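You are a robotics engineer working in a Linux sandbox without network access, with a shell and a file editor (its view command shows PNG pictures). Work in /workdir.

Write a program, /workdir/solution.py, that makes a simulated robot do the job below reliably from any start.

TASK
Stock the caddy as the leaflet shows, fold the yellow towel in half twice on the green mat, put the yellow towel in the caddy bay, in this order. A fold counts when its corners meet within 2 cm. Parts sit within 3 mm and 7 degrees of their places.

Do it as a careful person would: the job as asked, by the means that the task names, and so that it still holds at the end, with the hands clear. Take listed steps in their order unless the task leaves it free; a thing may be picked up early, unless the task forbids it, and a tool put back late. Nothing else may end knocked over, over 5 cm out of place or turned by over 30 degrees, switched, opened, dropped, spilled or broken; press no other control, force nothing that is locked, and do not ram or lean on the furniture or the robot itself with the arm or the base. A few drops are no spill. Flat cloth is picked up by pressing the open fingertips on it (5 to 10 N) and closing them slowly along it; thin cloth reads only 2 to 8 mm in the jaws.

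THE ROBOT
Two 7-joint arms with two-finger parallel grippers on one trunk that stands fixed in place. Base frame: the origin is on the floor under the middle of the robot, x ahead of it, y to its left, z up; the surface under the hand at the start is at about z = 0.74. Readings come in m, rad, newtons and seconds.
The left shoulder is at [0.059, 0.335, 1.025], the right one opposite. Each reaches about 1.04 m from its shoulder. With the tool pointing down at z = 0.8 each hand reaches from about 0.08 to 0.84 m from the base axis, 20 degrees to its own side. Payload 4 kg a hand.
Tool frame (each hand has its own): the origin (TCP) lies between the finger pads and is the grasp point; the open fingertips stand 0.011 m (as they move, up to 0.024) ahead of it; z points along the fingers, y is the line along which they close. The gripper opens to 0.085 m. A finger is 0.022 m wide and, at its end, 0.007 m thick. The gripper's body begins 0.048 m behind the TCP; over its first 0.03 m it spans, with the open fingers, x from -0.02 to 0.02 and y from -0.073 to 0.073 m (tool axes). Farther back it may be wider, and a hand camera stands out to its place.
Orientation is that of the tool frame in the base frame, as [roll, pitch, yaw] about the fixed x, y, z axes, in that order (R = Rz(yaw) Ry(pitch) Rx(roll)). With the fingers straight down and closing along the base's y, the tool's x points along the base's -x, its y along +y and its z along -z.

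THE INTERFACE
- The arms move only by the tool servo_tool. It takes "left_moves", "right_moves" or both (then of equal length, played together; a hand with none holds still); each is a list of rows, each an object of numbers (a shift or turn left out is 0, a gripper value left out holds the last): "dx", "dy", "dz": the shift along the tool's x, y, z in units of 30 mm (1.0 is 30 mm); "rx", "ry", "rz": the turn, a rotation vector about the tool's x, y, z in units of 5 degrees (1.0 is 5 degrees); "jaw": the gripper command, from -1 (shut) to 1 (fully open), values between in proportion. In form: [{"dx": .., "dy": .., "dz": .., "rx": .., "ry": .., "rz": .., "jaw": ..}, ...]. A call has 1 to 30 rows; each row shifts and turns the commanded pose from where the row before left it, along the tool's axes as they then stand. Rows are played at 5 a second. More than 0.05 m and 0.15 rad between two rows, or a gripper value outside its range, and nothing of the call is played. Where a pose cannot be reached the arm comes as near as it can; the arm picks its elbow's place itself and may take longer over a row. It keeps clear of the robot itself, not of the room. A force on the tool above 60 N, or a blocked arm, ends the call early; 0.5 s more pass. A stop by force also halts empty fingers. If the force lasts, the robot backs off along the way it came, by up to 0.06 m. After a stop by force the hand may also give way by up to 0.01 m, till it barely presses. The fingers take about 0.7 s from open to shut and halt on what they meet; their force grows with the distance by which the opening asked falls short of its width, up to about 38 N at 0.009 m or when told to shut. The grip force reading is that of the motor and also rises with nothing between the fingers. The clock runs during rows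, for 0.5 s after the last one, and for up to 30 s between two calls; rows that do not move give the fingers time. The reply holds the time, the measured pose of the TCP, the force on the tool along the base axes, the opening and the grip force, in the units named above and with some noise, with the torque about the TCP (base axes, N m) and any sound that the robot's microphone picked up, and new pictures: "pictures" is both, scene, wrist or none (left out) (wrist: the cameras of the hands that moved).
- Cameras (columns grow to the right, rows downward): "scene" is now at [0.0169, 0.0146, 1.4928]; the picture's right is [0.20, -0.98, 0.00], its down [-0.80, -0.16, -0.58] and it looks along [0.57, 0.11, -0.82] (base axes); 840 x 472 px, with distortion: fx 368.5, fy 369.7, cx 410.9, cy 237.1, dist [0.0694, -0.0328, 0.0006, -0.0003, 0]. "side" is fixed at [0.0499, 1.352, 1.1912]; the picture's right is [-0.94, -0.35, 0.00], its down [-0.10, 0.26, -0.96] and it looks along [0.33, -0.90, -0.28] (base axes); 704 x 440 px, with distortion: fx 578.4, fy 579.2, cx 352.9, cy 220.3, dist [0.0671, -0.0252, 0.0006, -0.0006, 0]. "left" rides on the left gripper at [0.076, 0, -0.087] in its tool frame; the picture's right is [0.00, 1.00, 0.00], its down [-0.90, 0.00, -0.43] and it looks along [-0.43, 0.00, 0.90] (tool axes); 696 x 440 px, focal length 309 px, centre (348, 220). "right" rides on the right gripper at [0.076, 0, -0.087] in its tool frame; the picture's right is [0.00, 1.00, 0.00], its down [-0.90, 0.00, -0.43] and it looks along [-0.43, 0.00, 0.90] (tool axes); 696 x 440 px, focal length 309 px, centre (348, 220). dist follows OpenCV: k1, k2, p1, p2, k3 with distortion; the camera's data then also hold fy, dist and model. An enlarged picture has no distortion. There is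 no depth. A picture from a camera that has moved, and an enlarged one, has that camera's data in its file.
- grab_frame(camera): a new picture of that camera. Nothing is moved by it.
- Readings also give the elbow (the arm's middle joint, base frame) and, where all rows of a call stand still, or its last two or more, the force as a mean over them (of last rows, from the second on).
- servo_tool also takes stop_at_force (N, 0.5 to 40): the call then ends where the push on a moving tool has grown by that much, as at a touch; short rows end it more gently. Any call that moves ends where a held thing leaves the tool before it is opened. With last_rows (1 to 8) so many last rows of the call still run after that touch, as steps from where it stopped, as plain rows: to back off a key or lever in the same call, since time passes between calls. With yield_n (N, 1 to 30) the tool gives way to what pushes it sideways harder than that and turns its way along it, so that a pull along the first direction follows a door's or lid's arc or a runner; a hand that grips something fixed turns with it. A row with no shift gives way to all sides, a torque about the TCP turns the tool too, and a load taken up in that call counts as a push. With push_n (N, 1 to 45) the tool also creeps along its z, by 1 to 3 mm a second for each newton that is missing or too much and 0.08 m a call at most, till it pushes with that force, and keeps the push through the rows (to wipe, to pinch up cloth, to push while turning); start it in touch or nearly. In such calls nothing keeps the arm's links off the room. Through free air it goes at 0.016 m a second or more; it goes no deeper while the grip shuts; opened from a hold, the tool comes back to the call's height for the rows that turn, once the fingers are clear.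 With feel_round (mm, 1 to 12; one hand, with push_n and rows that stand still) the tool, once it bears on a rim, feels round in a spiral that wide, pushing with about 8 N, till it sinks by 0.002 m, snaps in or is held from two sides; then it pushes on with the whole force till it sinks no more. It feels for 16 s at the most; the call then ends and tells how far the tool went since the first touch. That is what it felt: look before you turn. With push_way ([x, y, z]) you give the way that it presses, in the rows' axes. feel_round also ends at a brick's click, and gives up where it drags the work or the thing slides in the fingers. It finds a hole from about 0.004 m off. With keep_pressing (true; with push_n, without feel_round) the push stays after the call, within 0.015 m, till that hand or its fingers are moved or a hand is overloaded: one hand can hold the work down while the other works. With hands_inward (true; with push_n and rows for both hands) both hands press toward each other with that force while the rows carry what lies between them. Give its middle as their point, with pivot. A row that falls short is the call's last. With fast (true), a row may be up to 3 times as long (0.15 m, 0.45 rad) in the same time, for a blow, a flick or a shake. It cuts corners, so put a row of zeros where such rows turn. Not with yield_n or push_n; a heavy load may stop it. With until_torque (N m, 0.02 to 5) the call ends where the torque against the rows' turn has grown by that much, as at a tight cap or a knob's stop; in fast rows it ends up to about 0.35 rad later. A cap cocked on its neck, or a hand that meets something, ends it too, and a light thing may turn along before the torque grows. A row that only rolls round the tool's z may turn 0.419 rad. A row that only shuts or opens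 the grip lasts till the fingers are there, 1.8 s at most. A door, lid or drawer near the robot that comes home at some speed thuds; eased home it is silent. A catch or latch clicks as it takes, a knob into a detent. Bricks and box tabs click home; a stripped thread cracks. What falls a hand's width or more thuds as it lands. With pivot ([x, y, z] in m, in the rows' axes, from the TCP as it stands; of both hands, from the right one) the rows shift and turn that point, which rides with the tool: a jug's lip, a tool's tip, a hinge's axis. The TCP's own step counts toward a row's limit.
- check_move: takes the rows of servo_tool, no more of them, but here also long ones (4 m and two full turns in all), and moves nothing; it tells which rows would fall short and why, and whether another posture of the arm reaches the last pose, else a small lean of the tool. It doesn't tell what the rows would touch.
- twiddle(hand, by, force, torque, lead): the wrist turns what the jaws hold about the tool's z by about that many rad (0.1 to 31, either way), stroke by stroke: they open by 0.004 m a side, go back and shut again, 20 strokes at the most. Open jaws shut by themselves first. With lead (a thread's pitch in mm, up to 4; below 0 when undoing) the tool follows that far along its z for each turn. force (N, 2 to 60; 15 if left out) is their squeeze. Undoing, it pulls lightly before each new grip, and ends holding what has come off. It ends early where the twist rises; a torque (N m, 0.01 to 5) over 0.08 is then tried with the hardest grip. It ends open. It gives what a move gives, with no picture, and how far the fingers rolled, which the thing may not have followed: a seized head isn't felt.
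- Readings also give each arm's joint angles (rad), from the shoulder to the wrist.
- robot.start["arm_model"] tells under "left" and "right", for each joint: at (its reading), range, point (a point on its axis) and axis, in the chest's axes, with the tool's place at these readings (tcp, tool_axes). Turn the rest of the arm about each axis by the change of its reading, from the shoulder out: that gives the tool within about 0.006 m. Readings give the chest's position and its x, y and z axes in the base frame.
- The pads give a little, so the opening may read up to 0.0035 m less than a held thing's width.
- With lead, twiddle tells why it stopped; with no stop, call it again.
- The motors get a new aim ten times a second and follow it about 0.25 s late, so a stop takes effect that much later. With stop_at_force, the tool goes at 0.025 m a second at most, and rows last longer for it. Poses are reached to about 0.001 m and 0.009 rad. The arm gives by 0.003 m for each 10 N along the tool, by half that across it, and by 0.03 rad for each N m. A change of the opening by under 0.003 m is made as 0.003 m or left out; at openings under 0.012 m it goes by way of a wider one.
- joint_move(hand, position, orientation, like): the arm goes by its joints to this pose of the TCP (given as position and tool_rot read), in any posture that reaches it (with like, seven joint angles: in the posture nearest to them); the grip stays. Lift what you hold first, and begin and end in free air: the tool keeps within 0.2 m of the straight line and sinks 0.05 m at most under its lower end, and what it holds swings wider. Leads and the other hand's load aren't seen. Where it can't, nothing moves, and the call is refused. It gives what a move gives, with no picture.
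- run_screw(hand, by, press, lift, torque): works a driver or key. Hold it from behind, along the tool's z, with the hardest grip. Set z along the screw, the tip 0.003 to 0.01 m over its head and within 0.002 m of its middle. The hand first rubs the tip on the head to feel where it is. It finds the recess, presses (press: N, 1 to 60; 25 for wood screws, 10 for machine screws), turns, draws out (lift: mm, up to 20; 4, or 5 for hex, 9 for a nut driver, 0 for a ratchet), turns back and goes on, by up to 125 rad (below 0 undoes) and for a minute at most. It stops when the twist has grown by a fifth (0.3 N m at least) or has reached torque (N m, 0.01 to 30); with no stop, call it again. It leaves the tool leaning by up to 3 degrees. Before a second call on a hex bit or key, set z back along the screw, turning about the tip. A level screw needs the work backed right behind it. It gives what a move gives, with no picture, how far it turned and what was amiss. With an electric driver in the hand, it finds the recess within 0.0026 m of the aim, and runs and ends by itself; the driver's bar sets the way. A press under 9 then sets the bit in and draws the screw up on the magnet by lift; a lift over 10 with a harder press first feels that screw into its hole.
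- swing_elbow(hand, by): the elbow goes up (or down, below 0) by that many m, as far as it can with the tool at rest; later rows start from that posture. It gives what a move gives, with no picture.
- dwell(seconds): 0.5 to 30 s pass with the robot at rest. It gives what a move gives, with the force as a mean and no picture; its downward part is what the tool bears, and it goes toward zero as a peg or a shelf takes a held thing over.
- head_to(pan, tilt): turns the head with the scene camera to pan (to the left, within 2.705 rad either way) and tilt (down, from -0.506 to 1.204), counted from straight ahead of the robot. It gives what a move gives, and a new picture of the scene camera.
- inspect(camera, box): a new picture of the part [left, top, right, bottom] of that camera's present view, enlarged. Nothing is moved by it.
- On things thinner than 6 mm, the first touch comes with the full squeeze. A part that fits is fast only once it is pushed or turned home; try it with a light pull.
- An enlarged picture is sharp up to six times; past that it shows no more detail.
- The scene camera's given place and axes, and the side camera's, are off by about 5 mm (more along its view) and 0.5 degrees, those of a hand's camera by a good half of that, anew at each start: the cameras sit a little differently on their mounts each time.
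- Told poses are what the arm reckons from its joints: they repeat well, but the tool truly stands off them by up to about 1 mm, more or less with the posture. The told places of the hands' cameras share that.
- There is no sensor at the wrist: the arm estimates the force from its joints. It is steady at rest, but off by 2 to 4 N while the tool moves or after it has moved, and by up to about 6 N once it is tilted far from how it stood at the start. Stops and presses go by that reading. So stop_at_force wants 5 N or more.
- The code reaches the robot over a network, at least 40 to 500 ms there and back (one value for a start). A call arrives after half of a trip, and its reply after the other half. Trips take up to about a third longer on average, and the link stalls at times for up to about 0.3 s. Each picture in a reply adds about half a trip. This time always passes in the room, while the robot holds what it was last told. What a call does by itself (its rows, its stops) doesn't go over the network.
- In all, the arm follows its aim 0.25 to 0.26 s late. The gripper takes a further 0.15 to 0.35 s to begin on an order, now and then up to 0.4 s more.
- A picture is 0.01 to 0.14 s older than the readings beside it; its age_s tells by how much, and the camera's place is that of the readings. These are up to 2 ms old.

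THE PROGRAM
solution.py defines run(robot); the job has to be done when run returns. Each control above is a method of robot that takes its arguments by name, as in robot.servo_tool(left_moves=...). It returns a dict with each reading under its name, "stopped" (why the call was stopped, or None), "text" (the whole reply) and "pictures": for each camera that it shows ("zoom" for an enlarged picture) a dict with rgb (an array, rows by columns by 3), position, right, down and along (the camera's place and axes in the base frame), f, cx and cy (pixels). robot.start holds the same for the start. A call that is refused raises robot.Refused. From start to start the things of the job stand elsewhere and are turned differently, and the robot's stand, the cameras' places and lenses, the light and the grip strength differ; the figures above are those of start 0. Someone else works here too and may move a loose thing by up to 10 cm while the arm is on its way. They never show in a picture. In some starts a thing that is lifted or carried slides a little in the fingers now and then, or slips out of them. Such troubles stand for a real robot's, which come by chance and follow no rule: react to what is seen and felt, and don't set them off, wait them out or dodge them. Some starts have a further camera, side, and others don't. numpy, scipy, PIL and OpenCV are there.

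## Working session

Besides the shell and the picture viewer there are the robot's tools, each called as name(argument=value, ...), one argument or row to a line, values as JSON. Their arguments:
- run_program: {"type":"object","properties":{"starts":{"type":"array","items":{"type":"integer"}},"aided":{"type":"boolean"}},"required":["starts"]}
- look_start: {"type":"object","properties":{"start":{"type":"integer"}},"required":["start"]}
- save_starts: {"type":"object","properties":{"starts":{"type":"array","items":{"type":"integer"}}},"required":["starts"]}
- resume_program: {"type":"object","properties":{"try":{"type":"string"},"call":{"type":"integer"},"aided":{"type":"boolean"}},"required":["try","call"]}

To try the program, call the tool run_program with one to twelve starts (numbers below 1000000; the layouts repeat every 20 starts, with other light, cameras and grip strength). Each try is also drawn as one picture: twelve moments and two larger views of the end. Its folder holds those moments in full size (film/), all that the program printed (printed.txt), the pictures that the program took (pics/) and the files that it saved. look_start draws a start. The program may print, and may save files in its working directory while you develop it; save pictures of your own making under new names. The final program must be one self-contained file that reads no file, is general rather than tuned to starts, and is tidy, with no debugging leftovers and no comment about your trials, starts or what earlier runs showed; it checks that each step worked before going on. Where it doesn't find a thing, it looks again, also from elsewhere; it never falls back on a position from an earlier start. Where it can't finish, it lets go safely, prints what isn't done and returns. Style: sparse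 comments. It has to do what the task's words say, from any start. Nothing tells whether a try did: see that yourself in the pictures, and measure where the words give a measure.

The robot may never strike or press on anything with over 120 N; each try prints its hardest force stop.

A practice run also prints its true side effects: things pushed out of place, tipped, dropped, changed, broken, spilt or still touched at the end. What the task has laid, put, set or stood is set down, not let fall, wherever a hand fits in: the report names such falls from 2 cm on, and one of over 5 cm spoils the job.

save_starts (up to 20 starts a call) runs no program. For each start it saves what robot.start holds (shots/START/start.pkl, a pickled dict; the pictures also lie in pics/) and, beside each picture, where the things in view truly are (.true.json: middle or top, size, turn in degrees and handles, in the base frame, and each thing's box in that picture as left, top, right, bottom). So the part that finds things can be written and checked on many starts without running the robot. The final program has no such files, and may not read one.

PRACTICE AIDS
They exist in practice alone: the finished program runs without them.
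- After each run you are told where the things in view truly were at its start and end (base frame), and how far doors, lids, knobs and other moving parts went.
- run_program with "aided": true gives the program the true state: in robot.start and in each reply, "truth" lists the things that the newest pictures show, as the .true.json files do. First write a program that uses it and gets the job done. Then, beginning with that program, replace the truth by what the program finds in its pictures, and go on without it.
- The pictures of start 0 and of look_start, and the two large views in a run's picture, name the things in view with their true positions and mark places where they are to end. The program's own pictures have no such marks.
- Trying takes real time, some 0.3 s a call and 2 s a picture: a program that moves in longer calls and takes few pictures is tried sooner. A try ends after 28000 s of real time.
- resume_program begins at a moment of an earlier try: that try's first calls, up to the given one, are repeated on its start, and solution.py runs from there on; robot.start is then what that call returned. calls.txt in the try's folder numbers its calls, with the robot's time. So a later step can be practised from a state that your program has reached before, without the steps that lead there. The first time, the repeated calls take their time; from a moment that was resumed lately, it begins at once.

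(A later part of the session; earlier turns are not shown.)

```bash
cd /workdir; cat src/towel.py
```

```text
X, Y = np.eye(2)
SHUT_TIP = 0.024
SKEW = 0.25
BITE = 0.042
ROLL = 0.011
LEANS = sorted((l for l in np.mgrid[-1.12:1.13:0.07, -1.12:1.13:0.07].reshape(2, -1).T if norm(l) < 1.13), key=norm)
SIDE_LEANS = np.array([0, 0.05, -0.05, 0.1, -0.1, 0.15, -0.15, 0.2, -0.2, 0.3, -0.3, 0.45, -0.45, 0.6, -0.6, 0.8, -0.8])


class Lost(Exception):
    """The towel left a hand, or the hands could not follow."""


class Grip:
    """A pinch with one fingertip set down at xy and the other w farther along closing.

    Level fingertips on the cloth take the top layer alone. Tilted, the first one ploughs in from outside an edge and takes every layer.
    """

    def __init__(self, xy, closing, w, tilt=0.0):
        self.xy, self.closing, self.w, self.tilt = xy, closing, w, tilt

    def pose(self):
        R = down(self.yaw, self.tilt * self.closing + self.side * heading(self.yaw))
        across = R[:, 1] * np.sign(R[:2, 1] @ self.closing)
        return at(self.xy, MAT + 0.0065 * self.tilt + 0.011 * abs(np.sin(self.side))) + self.w / 2 * across - tip(self.w) * R[:, 2], R

    def heeled(self, w, height, dip=0.004):
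        """The pose at opening w with the second fingertip at this height, and the first one lower by up to dip."""
        R = down(self.yaw, dip / ((self.w if dip > 0 else w) + 0.007) * self.closing + self.side * heading(self.yaw))
        across = R[:, 1] * np.sign(R[:2, 1] @ self.closing)
        return at(self.xy + self.w * self.closing, MAT + height + 0.011 * abs(np.sin(self.side))) - w / 2 * across - tip(w) * R[:, 2], R

    def ways(self, hand, posts, swing=0.0, cost=0.0, side_cost=1.0):
        """Copies for each yaw and side lean in which the hand can pinch so and then turn by swing."""
        found = []
        for yaw in bearing(self.closing) + np.array([1, -1]) * np.pi / 2:
            r = roll(hand, self.xy, yaw)
            if abs(r) > 2.7 or abs(r + swing) > 2.7 - 0.3 * min(abs(swing), 1):
                continue
            for side in SIDE_LEANS:
                way = copy.copy(self)
                way.yaw, way.side, way.cost = yaw, side, cost + side_cost * abs(side) + 0.02 * abs(r) + max(0, abs(r) - 2.4)
                p, R = way.pose()
                if in_reach(hand, p, R, 0.02) and in_reach(hand, p + 0.07 * UP, R, 0.02) and gap_to_posts(hand_balls(p, R, self.w), posts) > 0.005:
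                    way.balls = np.r_[hand_balls(p, R, self.w), arm_balls(hand, p, R)]
                    found.append(way)
        return found


def best_pair(lefts, rights):
    """The cheapest grips that keep the two arms apart, and their cost."""
    for f, g in sorted(itertools.product(lefts, rights), key=lambda t: t[0].cost + t[1].cost)[:2000]:
        if gap_between(f.balls, g.balls) > 0.025:
            return {"left": f, "right": g}, f.cost + g.cost
    return None, np.inf


def foot(cloth, grip, tip_xy):
    """Where the first fingertip goes for a grip at this tip of the outline."""
    if grip.tilt:
        return cloth.edge_before(tip_xy + 0.014 * grip.inward, grip.closing) - 0.005 * grip.closing
    return cloth.foothold(tip_xy, grip.closing, grip.w) - grip.w / 2 * grip.closing


def tip_grips(cloth, i, closing, slack, on_top, hand, posts, swing=0.0):
    """Ways to pinch point i of the outline, closing up to slack off this direction."""
    found = []
    for off in np.radians(np.arange(-90, 91, 15)):
        grip = Grip(None, heading(bearing(closing) + off), BITE, 0.0 if on_top else 0.06)
        if abs(off) < slack and grip.closing @ cloth.inward(i) > 0.3:
            grip.tip, grip.inward = cloth.rim[i], cloth.inward(i)
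            grip.xy = foot(cloth, grip, grip.tip)
            found += grip.ways(hand, posts, swing, 0.5 * abs(off), 0.4 if on_top else 1.0)
    return found


def posture(hand, xy, height, yaw, posts, lean=(0.0, 0.0)):
    """The pose with the shut fingertips here, leaning by as little as reach and the things on the table ask."""
    for extra in LEANS + LEANS[:1]:
        R = down(yaw, extra + lean)
        p = at(xy, MAT + height + 0.011 * np.sin(norm(extra))) - SHUT_TIP * R[:, 2]
        if in_reach(hand, p, R) and gap_to_posts(hand_balls(p, R, 0.02)[4:], posts) > 0.012:
            break
    return p, R


class Bar:
    """Both hands with the towel between them, as the ends of a level bar that points from the right hand to the left."""

    def __init__(self, job):
        self.job, self.posts = job, job.posts()
        self.measure()
        self.yaws = {h: yaw_lean(job.rot(h))[0] - self.angle for h in HANDS}

    def measure(self):
        left, right = (self.job.fingertips(h)[:2] for h in HANDS)
        self.middle, self.length, self.angle = (left + right) / 2, norm(left - right), bearing(left - right)

    def poses(self, xy, height, angle, length):
        for apart in np.arange(0, 0.6, 0.05):
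            poses = {h: posture(h, xy + s * length / 2 * heading(angle), height, self.yaws[h] + angle, self.posts, -s * apart * heading(angle))
                     for h, s in zip(HANDS, (1, -1))}
            if gap_between(*(hand_balls(*poses[h], 0.02) for h in HANDS)) > 0.02:
                break
        return poses

    def go(self, *stops, angle=None, length=None, speed=0.12, strict=True, **options):
        """Through these stops, each a middle and a height over the mat; the angle and the length change on the way to the first."""
        self.measure()
        angle, length = self.angle + (0 if angle is None else wrap(angle - self.angle)), length or self.length
        now = np.r_[self.middle, self.job.fingertips("left")[2] - MAT, self.angle, self.length]
        steps = []
        for xy, height in stops:
            goal = np.r_[xy, height, angle, length]
            n = int(max(norm((goal - now)[:3]) / 0.1, abs((goal - now)[3]) / 0.3)) + 1
            steps += [self.poses(q[:2], *q[2:]) for q in np.linspace(now, goal, n + 1)[1:]]
            now = goal
        self.job.go({h: [s[h] for s in steps] for h in HANDS}, speed, **options)
        self.measure()
        short = not options and max(norm(self.job.pos(h) - steps[-1][h][0]) for h in HANDS) > 0.01
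        if strict and (short or not all(map(self.job.holds_cloth, HANDS))):
            log("LOST", short, [self.job.width(h) for h in HANDS])
            raise Lost

    def lay(self, end, way, drop, graze, low, angle):
        """Draws the cloth, which hangs by drop, down along way until the fingertips are at end; first its tail skims along for graze."""
        start = end - (drop - 0.02 + graze) * way
        self.go((start, drop + 0.03), angle=angle, speed=0.1)
        hanging(self.job)
        self.go((start, drop + 0.006), (start + graze * way, drop - 0.022), (end - 0.03 * way, low + 0.022), (end, low), speed=0.08)


class Spreader(Bench):
    """Gets the towel to lie flat on the mat."""

    def fingertips(self, hand):
        return self.pos(hand) + SHUT_TIP * self.rot(hand)[:, 2]

    def holds_cloth(self, hand):
        return self.jaw[hand] < -0.99 and self.width(hand) > 0.0003

    def aside(self, hand):
        p = np.array([min(self.mat[0], 0.45), self.mat[1] + 0.45 * np.sign(SHOULDER[hand][1]), 1.05])
        return p, down(outward(hand, p) + np.pi)

    def make_room(self, hand):
        other = HANDS[hand == "left"]
        if norm(self.pos(other) - self.aside(other)[0]) > 0.02:
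            self.go({other: [self.leaning(other, at(self.pos(other), max(self.pos(other)[2], 0.96))), self.aside(other)]}, speed=0.24)

    def survey_towel(self):
        way = heading(outward("left", self.mat))
        if min(self.pos(h)[2] for h in HANDS) < 0.9:
            self.rise(HANDS)
        self.go({"left": [(at(self.mat - 0.125 * way, 1.16), down(bearing(-way), 0.42 * way), MAX_OPEN)], "right": [(*self.aside("right"), 0.04)]}, speed=0.24)
        self.view = self.look("left")
        return Cloth(self.view, self.mat, Plan(self.mat, 0.36, 0.0015, MAT + 0.003))

    def close_look(self, hand, xy, half):
        return Cloth(self.look(hand), self.mat, Plan(xy, half, 0.001, MAT + 0.002))

    def hover(self, grips, w=None):
        poses = {h: grip.pose() for h, grip in grips.items()}
        high = {h: at(p[:2] + 0.03 * (len(grips) - 1) * np.sign(SHOULDER[h][1]) * Y, 0.95) for h, (p, R) in poses.items()}
        self.go({h: [(high[h], reaching(h, high[h], *yaw_lean(R)), w or grips[h].w), (p + 0.07 * UP, R)] for h, (p, R) in poses.items()}, speed=0.22)
        if max(norm(self.pos(h) - p - 0.07 * UP) for h, (p, R) in poses.items()) > 0.006:
            log("NOT THERE")
            raise Lost

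    def gather(self, grips):
        """Presses the fingertips on the cloth and draws it up into a ridge between them."""
        poses = {h: grip.pose() for h, grip in grips.items()}
        if self.go({h: [(p + 0.03 * UP, R), (p + 0.007 * UP,)] for h, (p, R) in poses.items()}, speed=0.1)["stopped"]:
            raise Lost
        rows = {}
        for h, grip in grips.items():
            widths = np.linspace(grip.w, 0.014, 6)
            slide = bool(grip.tilt) * np.sign(poses[h][1][:2, 1] @ grip.closing) * (widths[0] - widths[1]) / 2 / 0.03
            rows[h] = [{"jaw": self.jaw[h]}] * 4 + [{"dy": slide, "jaw": 2 * w / MAX_OPEN - 1} for w in widths[1:]]
        self.play(rows, push_n=5)
        log("   down", [round(1000 * (self.fingertips(h)[2] - MAT), 1) for h in grips], [round(self.force(h)[2], 1) for h in grips], [grips[h].side for h in grips])

    def nip(self, grips, least=0.0):
        self.go({h: [(self.pos(h) + z / 1000 * UP, None, 0.0) for z in (1, 1.5, 2, 2.5, 3, 3.5, 4, 6, 12, 20, 28)] for h in grips})
        self.check_hold(grips, least)

    def check_hold(self, grips, least=0.0):
        log("   pinched", [self.width(h) for h in grips])
        if not all(map(self.holds_cloth, grips)) or self.width("left") < least:
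            self.go({h: [(self.pos(h) - 0.02 * UP,)] for h in grips}, speed=0.1)
            self.let_go({h: -grip.closing for h, grip in grips.items()}, 0.02, 0.03)
            raise Lost

    def pinch(self, grips):
        self.gather(grips)
        self.nip(grips)

    def pinch_tips(self, grips):
        self.hover(grips)
        for h, grip in grips.items():
            close = self.close_look(h, grip.tip, 0.1)
            found = [xy for xy in (close.farthest(-grip.inward, grip.tip, reach) for reach in (0.02, 0.05)) if xy is not None]
            if not found:
                log("NO TIP")
                self.let_go_at.append(grip.tip)
                raise Lost
            grip.xy = foot(close, grip, found[0])
        self.pinch(grips)

    def rise(self, hands):
        self.go({h: [self.leaning(h, at(self.pos(h)[:2] + k * np.sign(SHOULDER[h][1]) * Y, max(self.pos(h)[2], z))) for k, z in ((0, 0.88), (0.03, 0.96))] for h in hands})

    def let_go(self, ways, w, sweep, rise=True):
        """Opens toward each hand's way and strokes on along it, so that the pinched ridge lies down flat."""
        start = {h: self.pos(h) for h in ways}
        self.go({h: [(start[h] + at(way * w * k / 4, 0), None, w * k / 2) for k in (1, 2)] + [(None,)] * 2 for h, way in ways.items()})
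        self.go({h: [self.leaning(h, start[h] + at(way * (w / 2 + k * sweep), z)) for k, z in ((1, 0), (1.3, 0.05))] for h, way in ways.items()}, speed=0.06)
        self.let_go_at = [p[:2] for p in start.values()]
        if rise:
            self.rise(ways)

    def shake_out(self, cloth, on_top):
        """Hangs the towel from one outlying point and draws it down across the mat, which leaves a corner at its tail."""
        tips = sorted(cloth.tips(), key=lambda t: -0.05 * t[1] - norm(cloth.rim[t[0]] - cloth.centre) - self.dice.normal(0, 0.01))
        posts = self.posts()
        for i, _ in tips:
            grips = tip_grips(cloth, i, cloth.inward(i), 1.2, on_top, "left", posts)
            if grips:
                break
        else:
            raise Unfinished("the towel is out of reach")
        grip = min(grips, key=lambda g: g.cost)
        drawing("it%02d" % self.round, self.view, cloth, [grip.tip])
        self.pinch_tips({"left": grip})
        way, start = unit((0.6, 0.8)), self.mat - 0.15
        stops = ((start, 0.46), (start, 0.42), (start + 0.36 * way, 0.07), (start + 0.42 * way, 0.01))
        path = [posture("left", xy, height, bearing(way) + np.pi / 2, posts) for xy, height in stops]
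        self.go({"left": [posture("left", self.fingertips("left"), height, grip.yaw, posts) for height in (0.15, 0.36)] + path[:1]})
        self.go({"left": path[1:]}, speed=0.12)
        self.let_go({"left": way}, 0.03, 0.02)

    def choose_pair(self, cloth):
        """Grips at two points that likely lie on one edge of the towel, and whether these are its corners."""
        posts, like = self.posts(), dict(cloth.tips())
        pairs = [(i, j) for i in like for j in like if i != j]
        for i in [i for i in like if like[i] > 0.2]:
            after, before = cloth.legs(i)
            pairs += [(i, after), (before, i)]
        options = []
        for i, j in pairs:
            d, stray, q = norm(cloth.rim[i] - cloth.rim[j]), cloth.stray(i, j), [like.get(k, 0.0) for k in (i, j)]
            stale = sum(norm(cloth.rim[k] - xy) < 0.07 for k in (i, j) for xy in self.let_go_at)
            if d > 0.11 and (j - i) % len(cloth.rim) < len(cloth.rim) / 2:
                score = 0.12 * sum(np.sqrt(q)) + 0.5 * min(d, 0.62 - d) - (2 - 1.5 * np.sqrt(min(q))) * stray - 0.06 * stale
                options.append((score + self.dice.normal(0, 0.002 * self.round), i, j, cloth.area > 0.7 * AREA and 0.275 < d < 0.335 and stray < 0.015))
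        best = (0.1, None, None, False)
        for score, i, j, clean in sorted(options)[::-1]:
            if score < best[0]:
                break
            for ends, way in (((i, j), X), ((j, i), -X)):
                swing = wrap(np.pi / 2 - bearing(cloth.rim[ends[0]] - cloth.rim[ends[1]]))
                if abs(swing) < 2.0:
                    layered = [cloth.area < 0.6 * AREA and like.get(k, 0) > 0.2 and min(norm(cloth.rim[e] - cloth.rim[k]) for e in cloth.legs(k)) > 0.12 for k in ends]
                    grips, cost = best_pair(*(tip_grips(cloth, k, left_of(cloth.rim[j] - cloth.rim[i]), 1.6, top, h, posts, swing) for h, k, top in zip(HANDS, ends, layered)))
                    worth = score - 0.04 * cost - 0.005 * abs(swing) + 0.005 * way[0]
                    if worth > best[0]:
                        best = worth, grips, way, clean
        log("   best %.3f" % best[0], best[2:])
        return best[1:]

    def lay_out(self, bar, way=X, length=None):
        """Lays whatever hangs from the hands down along way."""
        start = np.array([max(self.mat[0] - 0.22, 0.28) if way[0] > 0 else self.mat[0] + 0.185, self.mat[1] - 0.01])
        self.laid, self.ironed = way, []
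        bar.go((bar.middle, 0.36), length=length, strict=False)
        bar.go((start, 0.36), angle=np.pi / 2, strict=False)
        bar.go((start, 0.32), (start + 0.26 * way, 0.07), (start + 0.32 * way, 0.02), (start + 0.335 * way, 0.006), strict=False)
        self.let_go({h: way for h in HANDS}, 0.016, 0.03)

    def spread(self, grips, way, taut):
        self.pinch_tips(grips)
        bar = Bar(self)
        bar.go((bar.middle, 0.16), (bar.middle, 0.36), length=bar.length - 0.004, speed=0.15)
        if not taut:
            bar.go((np.array([max(self.mat[0] - 0.19, 0.3), self.mat[1]]), 0.37), angle=np.pi / 2, speed=0.15)
            bar.go((bar.middle, 0.37), length=0.44, stop_at_force=5)
            log("   taut", mm(bar.length))
        self.lay_out(bar, way, bar.length - 0.006 * (not taut))

    def iron(self, hand, grip):
        """One fingertip holds the cloth while the other strokes outward over the rim, which turns over whatever is folded in there."""
        pose = lambda w, height: grip.heeled(w, height, -0.0006)
        self.make_room(hand)
        if not self.fly(hand, *pose(0.012, 0.05), 0.012):
            raise Lost
        self.move(hand, *pose(0.012, 0.004), speed=0.08)
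        self.go({hand: [(*pose(w, 0.004), w) for w in np.r_[[0.012] * 3, np.linspace(0.012, grip.w, 9)]] + [(None,)] * 2}, push_n=8)
        log("   ironed", hand, round(1000 * (self.pos(hand)[2] - tip(grip.w) - MAT), 1), round(self.force(hand)[2], 1), grip.side)
        above = self.pos(hand) + 0.05 * UP
        if self.move(hand, above, speed=0.1)["stopped"]:
            self.move(hand, above, speed=0.1)

    def smooth(self, cloth):
        """Irons out toward those corners that the outline stays short of; False if there is nothing left to try."""
        posts, done = self.posts(), []
        for lack, xy, out in sorted(cloth.lacks(self.laid), key=lambda l: -l[0]):
            xy = cloth.lane(xy, out) if 0.009 < lack < 0.06 else None
            tried = [before for p, before in self.ironed if xy is not None and norm(p - xy) < 0.06]
            if xy is None or tried and lack > tried[-1] - 0.004 or len(tried) > 2:
                continue
            ways = [(way.cost + 0.1 * (h == "right"), h, way) for h in HANDS for way in Grip(xy + 0.026 * out, -out, 0.082).ways(h, posts) if abs(way.side) < 0.5]
            log("   lane", mm(lack), mm(xy - cloth.centre), out.round(1), len(ways), len(tried))
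            if ways and (xy + 0.026 * out)[0] > self.mat[0] - MAT_HALF[0]:
                _, hand, way = min(ways, key=lambda w: w[0])
                self.iron(hand, way)
                done.append((xy, lack))
        self.ironed += done
        return bool(done)

    def recover(self):
        """Puts down whatever the hands still hold and lifts them clear."""
        if any(map(self.holds_cloth, HANDS)):
            held = [h for h in HANDS if self.jaw[h] < -0.99]
            if len(held) == 2:
                return self.lay_out(Bar(self))
        self.rise([h for h in HANDS if self.pos(h)[2] < 0.95] or HANDS)


class Folder(Spreader):
    """Folds the flat towel by lifting it along the fold line and laying the hanging halves down on each other."""

    def line_grips(self, quad, swing_to, insets):
        """Top grips at both ends of the line that halves the quad from side to side, closing across that line."""
        a, b, c, d = max((np.roll(quad, k, 0) for k in range(4)), key=lambda q: unit(q[0] + q[1] - q[2] - q[3])[1])
        ends = (a + b) / 2, (c + d) / 2
        swing, closing = wrap(swing_to - bearing(ends[0] - ends[1])), -left_of(unit(ends[0] - ends[1]))
        ways = [Grip(xy + inset * unit(quad.mean(0) - xy) - 0.022 * closing, closing, 0.044).ways(h, self.posts(), swing, side_cost=10.0 if h == "left" else 1.0)
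                for h, xy, inset in zip(HANDS, ends, insets)]
        return best_pair(*ways)[0]

    def centre_grip(self, hand, grip, inset, length=0.0):
        """Moves a hovering grip to the middle of its edge; what the edge lacks of length is rucked up at its far end."""
        inward = left_of(grip.closing) * (-1 if hand == "left" else 1)
        xy = grip.xy + grip.w / 2 * grip.closing
        cloth = self.close_look(hand, xy, 0.2)
        if not cloth.found:
            raise Lost
        edge = xy - inward * cloth.reach(xy, -inward, np.outer(np.linspace(-0.025, 0.025, 6), grip.closing))
        ahead, behind = (cloth.reach(edge, s * grip.closing, np.outer(np.linspace(0.012, 0.05, 8), inward)) for s in (1, -1))
        middle = edge + inset * inward + (ahead - behind + max(length - ahead - behind, 0) * grip.closing[0]) / 2 * grip.closing
        log("   centre", hand, "moved", mm([(middle - xy) @ grip.closing, (middle - xy) @ inward]), "edge", mm(ahead + behind))
        if abs((middle - xy) @ grip.closing) > 0.025 or norm(middle - xy) > 0.045:
            raise Lost
        grip.xy = middle - grip.w / 2 * grip.closing

    def drag(self, shifts):
        """Sets the hovering fingertips down on the top layer and draws it along."""
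        rows = {}
        for h, shift in shifts.items():
            still = {"jaw": self.jaw[h]}
            rows[h] = [still] * 4 + [dict(still, **dict(zip(("dx", "dy", "dz"), self.rot(h).T @ at(shift, 0) / 4 / 0.03)))] * 4
        self.play(rows, push_n=4)
        log("   dragged", [(round(1000 * (self.fingertips(h)[2] - MAT), 1), round(self.force(h)[2], 1)) for h in shifts])
        self.go({h: [(self.pos(h) + 0.03 * UP,)] for h in shifts}, speed=0.1)

    def first_fold(self, grips):
        self.hover(grips)
        length = max(SIDES, key=lambda side: abs(side - norm(grips["left"].xy - grips["right"].xy) - 0.042))
        for h in HANDS:
            self.centre_grip(h, grips[h], 0.021, length)
        aims(self, grips)
        self.pinch(grips)
        bar, way, drop = Bar(self), -left_of(heading(SKEW)), length / 2 - 0.017
        end = np.array([np.clip(0.56, self.mat[0] - 0.02, self.mat[0] + 0.04), self.mat[1] - 0.12])
        bar.go((bar.middle, drop + 0.03), speed=0.1)
        bar.lay(end, way, drop, 0.16, 0.008, SKEW)
        spots = {h: (self.pos(h) - at(0.025 * way, 0), self.rot(h)) for h in HANDS}
        self.let_go({h: way for h in HANDS}, 0.016, 0.025, False)
        gaps(self, "fold1", way, heading(SKEW), True)
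        self.go({h: [(p + 0.04 * UP, R), (p,)] for h, (p, R) in spots.items()}, speed=0.1)
        self.drag({h: ROLL * way for h in HANDS})
        self.rise(HANDS)
        gaps(self, "rolled", way, heading(SKEW), True)

    def second_fold(self, grips, length):
        self.hover(grips)
        self.centre_grip("left", grips["left"], -0.005)
        zoom(self, "left", "zb%02d" % self.round)
        self.centre_grip("right", grips["right"], 0.011)
        aims(self, grips)
        self.gather(grips)
        p, inward = self.pos("left"), at(-0.025 * left_of(grips["left"].closing), 0)
        self.go({"left": [(p + 0.005 * UP,), (p + 0.03 * UP, None, 0.034), (p + inward + 0.03 * UP,)]}, speed=0.08)
        zoom(self, "left", "zg%02d" % self.round)
        self.move("left", p + inward + 0.004 * UP, speed=0.06)
        self.nip(grips, 0.0026)
        bar, drop = Bar(self), length / 2 - 0.017
        end = np.array([max(self.mat[0] - 0.08, 0.43) + drop, self.mat[1] - 0.07])
        bar.go((bar.middle, drop + 0.03), speed=0.1)
        bar.lay(end, X, drop, 0.14, 0.011, np.pi / 2)
        self.let_go({h: X for h in HANDS}, 0.02, 0.0)
        gaps(self, "fold2", X, Y, True)

    def clamp(self, grips):
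        """The inner fingertip holds the layers down while the outer one ploughs in under their edge."""
        self.go({h: [g.heeled(g.w, z) for z in (0.035, 0.01)] for h, g in grips.items()}, speed=0.1)
        paths = {}
        for h, g in grips.items():
            widths = np.linspace(g.w, 0.005, 8)
            poses = [(p + at(drift * g.closing, 0), R) for w, drift in zip(widths, np.linspace(0, 0.004, 8)) for p, R in [g.heeled(w, 0.01)]]
            paths[h] = [(*poses[0], g.w)] * 5 + [(*pose, w) for pose, w in zip(poses, [*widths[1:-1], 0.0, 0.0])] + [(None,)] * 3
        self.go(paths, push_n=10)
        self.go({h: [(self.pos(h) + 0.02 * UP,)] for h in grips}, speed=0.04)
        zoom(self, "left", "zc%02d" % self.round)
        self.check_hold(grips)

    def take_square(self, cloth):
        """Grips the folded towel near both ends of its open edge, which faces the robot; gives the length that will hang down."""
        quad, lanes = cloth.quad(), np.linspace(-0.01, 0.01, 3)
        k = np.argmin((quad + np.roll(quad, -1, 0))[:, 0])
        along = unit(quad[k] - quad[(k + 1) % 4])
        inward = -left_of(along)
        near, far = (cloth.reach(cloth.centre, s * inward, np.outer(lanes, along)) for s in (-1, 1))
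        front = cloth.centre - (near - 0.025) * inward

        def toe(cloth, hand):
            side, inset = (along, 0.019) if hand == "left" else (-along, 0.015)
            xy = front + side * (cloth.reach(front, side, np.outer(lanes, inward)) - inset)
            return xy - inward * (cloth.reach(xy, -inward, np.outer(0.7 * lanes, along)) + 0.007)

        grips, _ = best_pair(*(Grip(toe(cloth, h), inward, w, 0.15).ways(h, self.posts()) for h, w in zip(HANDS, (0.041, 0.035))))
        if not grips:
            raise Lost
        self.hover(grips)
        for h, grip in grips.items():
            close = Cloth(self.look(h), self.mat, Plan(cloth.centre, 0.14, 0.001, MAT + 0.005))
            if not close.found or norm(toe(close, h) - grip.xy) > 0.02:
                raise Lost
            log("   toe moved", mm([(toe(close, h) - grip.xy) @ inward, (toe(close, h) - grip.xy) @ along]))
            grip.xy = toe(close, h)
        self.clamp(grips)
        return near + far - 0.035

    def carry(self, cloth):
        drop = self.take_square(cloth)
        bar, way, high = Bar(self), -heading(self.caddy[2]), drop + 0.07
        end = placed(self.caddy, BAY + (-0.053, 0.0))
        drag = 0.012
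        bar.go((bar.middle + 0.03 * X, 0.08), (bar.middle + 0.09 * X, drop + 0.02), (bar.middle + 0.09 * X, high), speed=0.1)
        middle = end - 0.07 * way
        bar.go((np.array([middle[0], bar.middle[1]]), high), (middle, high), (end - (drop + drag) * way, high), angle=self.caddy[2] + np.pi / 2, speed=0.1)
        bar.lay(end, way, drop + 0.002, 0.02 + drag, 0.014, self.caddy[2] + np.pi / 2)
        self.let_go({h: way for h in HANDS}, 0.02, 0.0)
        gaps(self, "bay", -X, Y, True)

    def fold(self):
        self.dice, self.let_go_at, self.laid, self.ironed = np.random.default_rng(0), [], X, []
        folds = 0
        for self.round in range(ROUNDS):
            cloth = self.survey_towel()
            if not cloth.found:
                raise Unfinished("the towel was not found")
            quad, (short, stray), share = cloth.quad(), cloth.flaws(), cloth.area / AREA
            lack = [l[0] for l in cloth.lacks(self.laid)] if share > 0.7 else [1.0]
            log("===", self.round, self.state["clock"], "folds", folds, "area %.2f" % share, "box", mm(cloth.box()), "short", mm(lack if share > 0.7 else np.minimum(short, 1)), "stray", mm(stray), towel(self)["lies_open"], mm(towel(self)["own_corners"]))
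            drawing("it%02d" % self.round, self.view, cloth, cloth.frame(self.laid) if share > 0.7 else ())
            if share > 0.7:
                state(self, "", cloth)
            try:
                if folds == 2 and share < 0.34:
                    corner_zoom(self, cloth)
                    return self.carry(cloth)
                if folds and 0.45 < share < 0.6 and stray < 0.018:
                    grips = self.line_grips(quad, np.pi / 2, (0.02, 0.011))
                    if grips:
                        self.second_fold(grips, cloth.box()[1])
                        folds = 2
                        continue
                done, folds = folds, 0
                flat = share > 0.985 and short.max() < 0.009 and stray < 0.011
                if not flat and share > 0.78 and len(self.ironed) < 8 and self.smooth(cloth):
                    continue
                if flat or share > 0.97 and max(lack) < 0.013 and stray < 0.015:
                    grips = self.line_grips(quad, SKEW, (0.021, 0.021))
                    if grips:
                        self.first_fold(grips)
                        folds = 1
                        continue
                grips, way, taut = self.choose_pair(cloth) if self.let_go_at else (None, None, False)
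                if grips:
                    drawing("it%02d" % self.round, self.view, cloth, [g.tip for g in grips.values()])
                    self.spread(grips, way, taut)
                else:
                    self.shake_out(cloth, done > 0 or self.round and self.dice.random() < 0.4)
            except Lost:
                self.recover()
        raise Unfinished("the towel is not folded")
```

```bash
cd /workdir; cat src/see.py src/caddy.py src/parts.py
```

```text
class Plan:
    """A level grid of points round a centre; rows run along x and columns along y."""

    def __init__(self, centre, half, step, z):
        self.n = 2 * int(half / step) + 1
        self.step, self.z = step, z
        self.origin = np.asarray(centre[:2], float) - step * (self.n // 2)
        i, j = np.mgrid[:self.n, :self.n]
        self.points = np.dstack([self.origin[0] + step * i, self.origin[1] + step * j, np.full(i.shape, z)])

    def xy(self, cols_rows):
        return self.origin + self.step * np.asarray(cols_rows, float)[..., ::-1]

    def cell(self, xy):
        return ((np.asarray(xy, float)[..., :2] - self.origin) / self.step)[..., ::-1]

    def fill(self, polygon):
        mask = np.zeros((self.n, self.n), np.uint8)
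        cv2.fillPoly(mask, [np.round(16 * self.cell(polygon)).astype(np.int32)], 1, shift=4)
        return mask > 0


def disc(r):
    return cv2.getStructuringElement(cv2.MORPH_ELLIPSE, (2 * r + 1, 2 * r + 1))


def opened(mask, r):
    return cv2.morphologyEx(mask.astype(np.uint8), cv2.MORPH_OPEN, disc(r)) > 0


def closed(mask, r):
    return cv2.morphologyEx(mask.astype(np.uint8), cv2.MORPH_CLOSE, disc(r)) > 0


def grown(mask, r):
    return (cv2.dilate if r > 0 else cv2.erode)(mask.astype(np.uint8), disc(abs(r))) > 0


def largest(mask):
    labels, n = ndimage.label(mask)
    return labels == 1 + np.argmax(np.bincount(labels.ravel())[1:]) if n else mask


def outline(mask):
    contours = cv2.findContours(mask.astype(np.uint8), cv2.RETR_EXTERNAL, cv2.CHAIN_APPROX_NONE)[0]
    return max(contours, key=len)[:, 0].astype(float)


def chroma(rgb, blur=1.0):
    """Log ratios red over green and green over blue, and the brightness."""
    f = cv2.GaussianBlur(rgb.astype(np.float32), (0, 0), blur) + 4
    return np.log(f[..., 0] / f[..., 1]), np.log(f[..., 1] / f[..., 2]), f.mean(-1)


TABLE, MAT, FLOOR, BLOCK = 0.74, 0.742, 0.744, 0.770
BORE_TOP = BLOCK - 0.003
HOLES = np.array([[127.0, 82.3, 18.4], [127.0, 23.1, 18.4], [127.0, -38.0, 21.4], [127.0, -90.2, 6.9],
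                  [65.7, 78.4, 16.4], [65.7, 20.3, 13.8], [65.7, -32.0, 7.3], [65.7, -82.1, 7.3]]) / 1000
BAY, BLOCK_MIDDLE, CADDY_HALF = np.array([-0.056, 0.0]), np.array([0.096, 0.0]), np.array([0.158, 0.111])


def placed(pose, points):
    """Points of a frame with this x, y and turn."""
    return np.asarray(points, float) @ turn(UP, pose[2])[:2, :2].T + pose[:2]


def local(pose, xy):
    return (xy - pose[:2]) @ turn(UP, pose[2])[:2, :2]


def ring(n):
    return heading(np.arange(n) * 2 * np.pi / n).T


def caddy_guess(view):
    """The caddy's pose from its red bay and dark holes, and how well they match."""
    plan = Plan((0.55, -0.1), 0.5, 0.004, 0.76)
    rg, gb, light = chroma(view.sample(plan.points), 0.6)
    red = np.clip((rg - gb - 0.2) / 0.3, 0, 1) * (light > 15)
    model = Plan((0, 0), 0.22, plan.step, 0)
    best = (-1.0,)
    for angle in np.radians(np.arange(-40, 41, 4)):
        box = lambda x0, x1, y: model.fill(placed([0, 0, angle], [(x0, -y), (x1, -y), (x1, y), (x0, y)])).astype(np.float32)
        bay, rest = box(-0.152, 0.03, 0.105), box(-0.18, 0.15, 0.135) - box(-0.158, 0.04, 0.111)
        score = cv2.filter2D(red, -1, bay / bay.sum() - rest / rest.sum(), borderType=cv2.BORDER_CONSTANT)
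        best = max(best, (float(score.max()), *plan.points.reshape(-1, 3)[score.argmax(), :2], angle))
    return np.array(best[1:]), best[0]


def bore(view, light, centre, radius, reach=0.003):
    """The middle of the dark bore near this place, and the share of its rim that was seen."""
    dirs, steps = ring(48), np.arange(-reach - 0.001, reach + 0.00101, 0.0002)
    xy = centre + dirs[:, None] * (radius + steps)[:, None]
    rise = ndimage.gaussian_filter1d(view.sample(np.dstack([xy, np.full(xy.shape[:2], BORE_TOP)]), light), 2.5, order=1)[:, 5:-5]
    edge, strength = steps[5:-5][rise.argmax(1)], rise.max(1)
    weight = clear = np.clip(strength / 0.012, 0, 1) ** 2
    design = np.c_[dirs, np.ones(len(dirs))]
    for scale in (0.002, 0.001, 0.0006, 0.0005):
        fit = np.linalg.solve(design.T * weight @ design + np.diag([0.01, 0.01, 1.0]), design.T * weight @ edge)
        weight = clear / (1 + ((edge - design @ fit) / scale) ** 4)
    return centre + fit[:2], float(weight.mean())


def find_holes(view, pose, empty, reach=0.015, sway=0.0):
    """The middles of those empty holes that show clearly, by their numbers."""
    light = np.log(view.rgb[..., :2].astype(np.float32).mean(-1) + 8)
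    plan = Plan(placed(pose, BLOCK_MIDDLE), 0.13 + reach, 0.001, BORE_TOP)
    level = cv2.GaussianBlur(view.sample(plan.points, light), (0, 0), 1.2)
    slopes = [np.tanh(s / 0.04) for s in np.gradient(level)]
    model, dirs, best = Plan((0, 0), 0.125, plan.step, 0), ring(60), (-1e9,)
    for angle in pose[2] + np.arange(-sway, sway + 0.001, 0.025):
        kernels = np.zeros((2, model.n, model.n), np.float32)
        for x, y, r in HOLES[empty]:
            cols, rows = np.round(model.cell(placed([0, 0, angle], (x, y) - BLOCK_MIDDLE) + r * dirs)).astype(int).T
            kernels[:, rows, cols] = dirs.T
        score = sum(cv2.filter2D(s, -1, k) for s, k in zip(slopes, kernels))[130:-130, 130:-130]
        best = max(best, (float(score.max()), *plan.points[130:-130, 130:-130].reshape(-1, 3)[score.argmax(), :2], angle))
    found = {}
    for i in empty:
        centre = placed(np.array(best[1:]), HOLES[i, :2] - BLOCK_MIDDLE)
        for span in (0.004, 0.002):
            centre, seen = bore(view, light, centre, HOLES[i, 2], span)
        if seen > 0.6:
            found[i] = centre
    return found


def fitted(pose, found):
    """The caddy's pose through the holes that were found; with few of them it keeps its turn."""
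    holes, seen = HOLES[list(found), :2], np.array(list(found.values()))
    misfit = lambda q: np.r_[(placed(q, holes) - seen).ravel(), 0.012 * (q[2] - pose[2])]
    return least_squares(misfit, pose, loss="soft_l1", f_scale=0.001).x


def mount_error(views, pose):
    """How a hand's camera really sits, as a shift and a turn in its own axes, from several views of the holes."""
    seen = []
    for view in views:
        found = find_holes(view, pose, range(len(HOLES)), 0.025, 0.08)
        if len(found) >= 4:
            seen.append((view, list(found), view.project([at(xy, BORE_TOP) for xy in found.values()])))
    if len(seen) < 3:
        return None

    def misfit(q):
        parts = [(v.corrected(q[:6]).project(np.c_[placed(q[6:], HOLES[i, :2]), np.full(len(i), BORE_TOP)]) - px).ravel() for v, i, px in seen]
        return np.concatenate(parts + [1.5 * q[:6] / [0.002, 0.002, 0.004, 0.003, 0.003, 0.003]])

    q = least_squares(misfit, np.r_[np.zeros(6), pose], x_scale=0.001, loss="soft_l1", f_scale=1.5).x
    return q[:6], q[6:]


# Colours as log(R/G), log(G/B) and log brightness, each less that of the table's wood, and the spread of the brightness.
BLACK, WHITE, CHROME, STEEL = (-0.14, -0.33, -0.75, 0.35), (-0.19, -0.35, 0.25, 0.3), (0.04, -0.08, -0.45, 0.35), (-0.12, -0.28, 0.1, 0.6)
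BLUE, NAVY, YELLOW, RED = (-0.62, -0.9, -0.5, 0.4), (-0.15, -0.55, -0.6, 0.4), (0.02, 1.05, -0.05, 0.4), (0.7, 0.25, -0.75, 0.4)
GREEN, LABEL, HOLLOW = (-0.8, 0.15, -0.42, 0.4), (-0.25, -0.08, -0.2, 0.4), (0.0, -0.1, -1.4, 0.35)


class Kind:
    """A round part: the height of its foot and of the grip, and its profile from the foot up as height, radius (mm) and colour."""

    def __init__(self, name, foot, grip, *profile):
        self.name, self.foot, self.grip = name, foot, grip
        self.z, self.r = (np.array([p[k] for p in profile]) / 1000 for k in (0, 1))
        self.colours = [p[2] for p in profile[1:]]
        self.height, self.radius = self.z.max(), self.r.max()
        self.held = 2 * self.radius_at(grip - 0.003)
        self.freed = max(self.held, 2 * self.r[self.z > grip].max()) + 0.01

    def radius_at(self, z):
        return np.interp(z, self.z, self.r, left=0, right=0)

    def shows(self, points, slope):
        """Which of its points are not hidden by the part itself, seen from x at this slope."""
        s = np.arange(0.001, 0.14, 0.002)
        ray = points[:, None] + s[:, None] * [np.cos(slope), 0, np.sin(slope)]
        return (np.hypot(ray[..., 0], ray[..., 1]) > self.radius_at(ray[..., 2]) - 0.0003).all(1)

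    @functools.cache
    def looks(self, slope):
        """Points of the skin with their colours, and of the edges with their normals, as seen from x at this slope."""
        skin, edges = [], []
        for z0, z1, r0, r1, colour in zip(self.z, self.z[1:], self.r, self.r[1:], self.colours):
            if colour:
                for d in ring(8):
                    facing = unit([d[0] * (z1 - z0), d[1] * (z1 - z0), r0 - r1]) @ [np.cos(slope), 0, np.sin(slope)]
                    skin.append((*d * (r0 + r1) / 2, (z0 + z1) / 2, *colour, facing - 0.15))
            edges += [(0, s * self.radius_at(z), z, 0, s, 0) for z in np.arange(z0 + 0.003, z1, 0.006 / max(np.cos(slope), 0.1)) for s in (-1, 1)]
            edges += [(*d * r0, z0, *d, 0) for d in ring(6 + 2 * int(r0 / 0.0025))]
        skin, edges = np.array(skin), np.array(edges)
        return skin[self.shows(skin[:, :3], slope) & (skin[:, 7] > 0)], edges[self.shows(edges[:, :3], slope)]


OIL = Kind("oil bottle", TABLE, 0.062, (0, 18), (22, 18, NAVY), (63, 18, NAVY), (70, 18, BLUE), (85, 10, BLUE), (85, 12.7, None), (98, 12.7, BLACK), (98, 0, BLACK))
STABILIZER = Kind("stabilizer bottle", TABLE, 0.072, (0, 21), (25, 21, YELLOW), (75, 21, None), (81, 21, YELLOW), (98, 10, YELLOW), (98, 12.7, None),
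                  (112, 12.5, BLACK), (112, 0, BLACK))
JAR = Kind("grease jar", TABLE, 0.056, (0, 16), (16, 16, STEEL), (46, 16, LABEL), (46, 17, None), (57.5, 16.7, GREEN), (58, 0, GREEN))
SOCKET = Kind("plug socket", TABLE, 0.058, (0, 13.5), (59, 13.5, CHROME), (63, 11.3, None), (63, 4.7, STEEL), (63, 1.5, HOLLOW), (63, 0, HOLLOW))
GAUGE = Kind("tire gauge", FLOOR, 0.086, (25, 6), (60, 6, RED), (97, 6, RED), (110, 8, CHROME), (117, 9, CHROME), (127, 5, None), (127, 0, STEEL))
PLUG = Kind("spark plug", FLOOR, 0.072, (28, 11), (40, 11, None), (46, 7, None), (62, 6, WHITE), (77, 6, WHITE), (78, 3, WHITE), (86, 3, None), (86, 0, STEEL))
LEAFLET = (OIL, OIL, STABILIZER, GAUGE, JAR, SOCKET, PLUG, PLUG)


class PartsView:
    """A hand camera's picture, made ready for matching the parts' looks."""

    def __init__(self, view, wood_at, opening=MAX_OPEN):
        self.view = view
        rg, gb, light = chroma(view.rgb, 0.7)
        colour = np.dstack([rg, gb, np.log(light)])
        rows, cols = np.indices(light.shape)
        self.free = ((rows < 255) | (rows < 390) & (np.abs(cols - 348) < 1200 * opening)).astype(np.float32)
        table = Plan(wood_at, 0.16, 0.005, TABLE).points
        wood = view.sample(table, colour)[view.sample(table, self.free) > 0.9]
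        wood = wood[(np.abs(wood[:, :2] - (0.33, 0.42)) < 0.2).all(1)]
        colour -= np.median(wood, 0) if len(wood) > 50 else (0.33, 0.42, 4.8)
        colour[..., :2] *= np.clip((colour[..., 2:] + 1.8) / 0.7, 0, 1)
        self.image = np.dstack([np.maximum(colour, -1.4), self.free])

    def match(self, kind, xy, slack):
        """For a part standing at each xy: how well its colours and its edges show, and how much of it is in view."""
        toward = self.view.pos[:2] - xy
        far = np.linalg.norm(toward, axis=1)
        slopes = np.round(np.arctan2(self.view.pos[2] - kind.foot - 0.8 * kind.height, far), 1)
        u = (toward + 1e-9) / (far[:, None] + 1e-9)
        out = np.zeros((3, len(xy)))
        for slope in np.unique(slopes[slopes > 0.3]):
            i = np.flatnonzero(slopes == slope)

            def sample(p):
                level = xy[i, None] + u[i, None] * p[:, :1] + u[i, None, ::-1] * [-1, 1] * p[:, 1:2]
                return self.view.sample(np.dstack([level, np.tile(kind.foot + p[:, 2], (len(i), 1))]), self.image)

            skin, edges = kind.looks(slope)
            seen = sample(skin)
            unlike = (((seen[..., :2] - skin[:, 3:5]) / 0.2) ** 2).sum(-1) + ((seen[..., 2] - skin[:, 5]) / skin[:, 6]) ** 2
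            inner, outer = (sample(edges[:, :3] + s * slack * edges[:, 3:]) for s in (-1, 1))
            step = np.tanh(np.linalg.norm((inner - outer)[..., :3], axis=-1) / 0.35) * (inner[..., 3] * outer[..., 3] > 0.99)
            weight = seen[..., 3] * skin[:, 7] / skin[:, 7].sum()
            out[:, i] = (weight * np.minimum(unlike, 10)).sum(1), step.mean(1), weight.sum(1)
        return out


def likeness(views, kind, xy, slack):
    unlike, edges, seen = sum(v.match(kind, xy, slack) for v in views)
    return np.exp(-(unlike + 2) / (seen + 0.2) / 2) * edges / (seen + 0.2)


def pinpoint(views, kind, xy):
    """Where the part near xy stands exactly, and how well it matches."""
    for half, step, slack in ((0.005, 0.001, 0.0015), (0.0015, 0.00025, 0.0008)):
        grid = Plan(xy, half, step, 0).points[..., :2]
        flat = grid.reshape(-1, 2)
        score = sum(v.match(kind, flat, slack)[1] for v in views) if step < 0.001 else likeness(views, kind, flat, slack)
        xy = flat[ndimage.gaussian_filter(score.reshape(grid.shape[:2]), 0.8, mode="nearest").argmax()]
    return xy, float(likeness(views, kind, xy[None], 0.0015)[0])


def find_parts(views, kinds, centre, caddy):
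    """The likeliest places of these parts outside the caddy, as pairs of kind and place."""
    plan = Plan(centre, 0.3, 0.0025, 0)
    xy = plan.points.reshape(-1, 3)[:, :2]
    keep = (np.abs(local(caddy, xy)) > CADDY_HALF + 0.005).any(1) & (np.abs(xy[:, 1] - centre[1]) < 0.2)
    peaks = []
    for kind in set(kinds):
        score = np.zeros((plan.n, plan.n))
        score.flat[keep] = likeness(views, kind, xy[keep], 0.002)
        peaks += [(score.flat[i], kind, xy[i]) for i in np.flatnonzero((score == ndimage.maximum_filter(score, 15)) & (score > 0.08))]
    found = []
    for _, kind, xy in sorted(peaks, key=lambda p: -p[0]):
        if sum(k is kind for k, _ in found) < kinds.count(kind) and all(norm(xy - q) > kind.radius + k.radius - 0.003 for k, q in found):
            found.append((kind, pinpoint(views, kind, xy)[0]))
    return found
```

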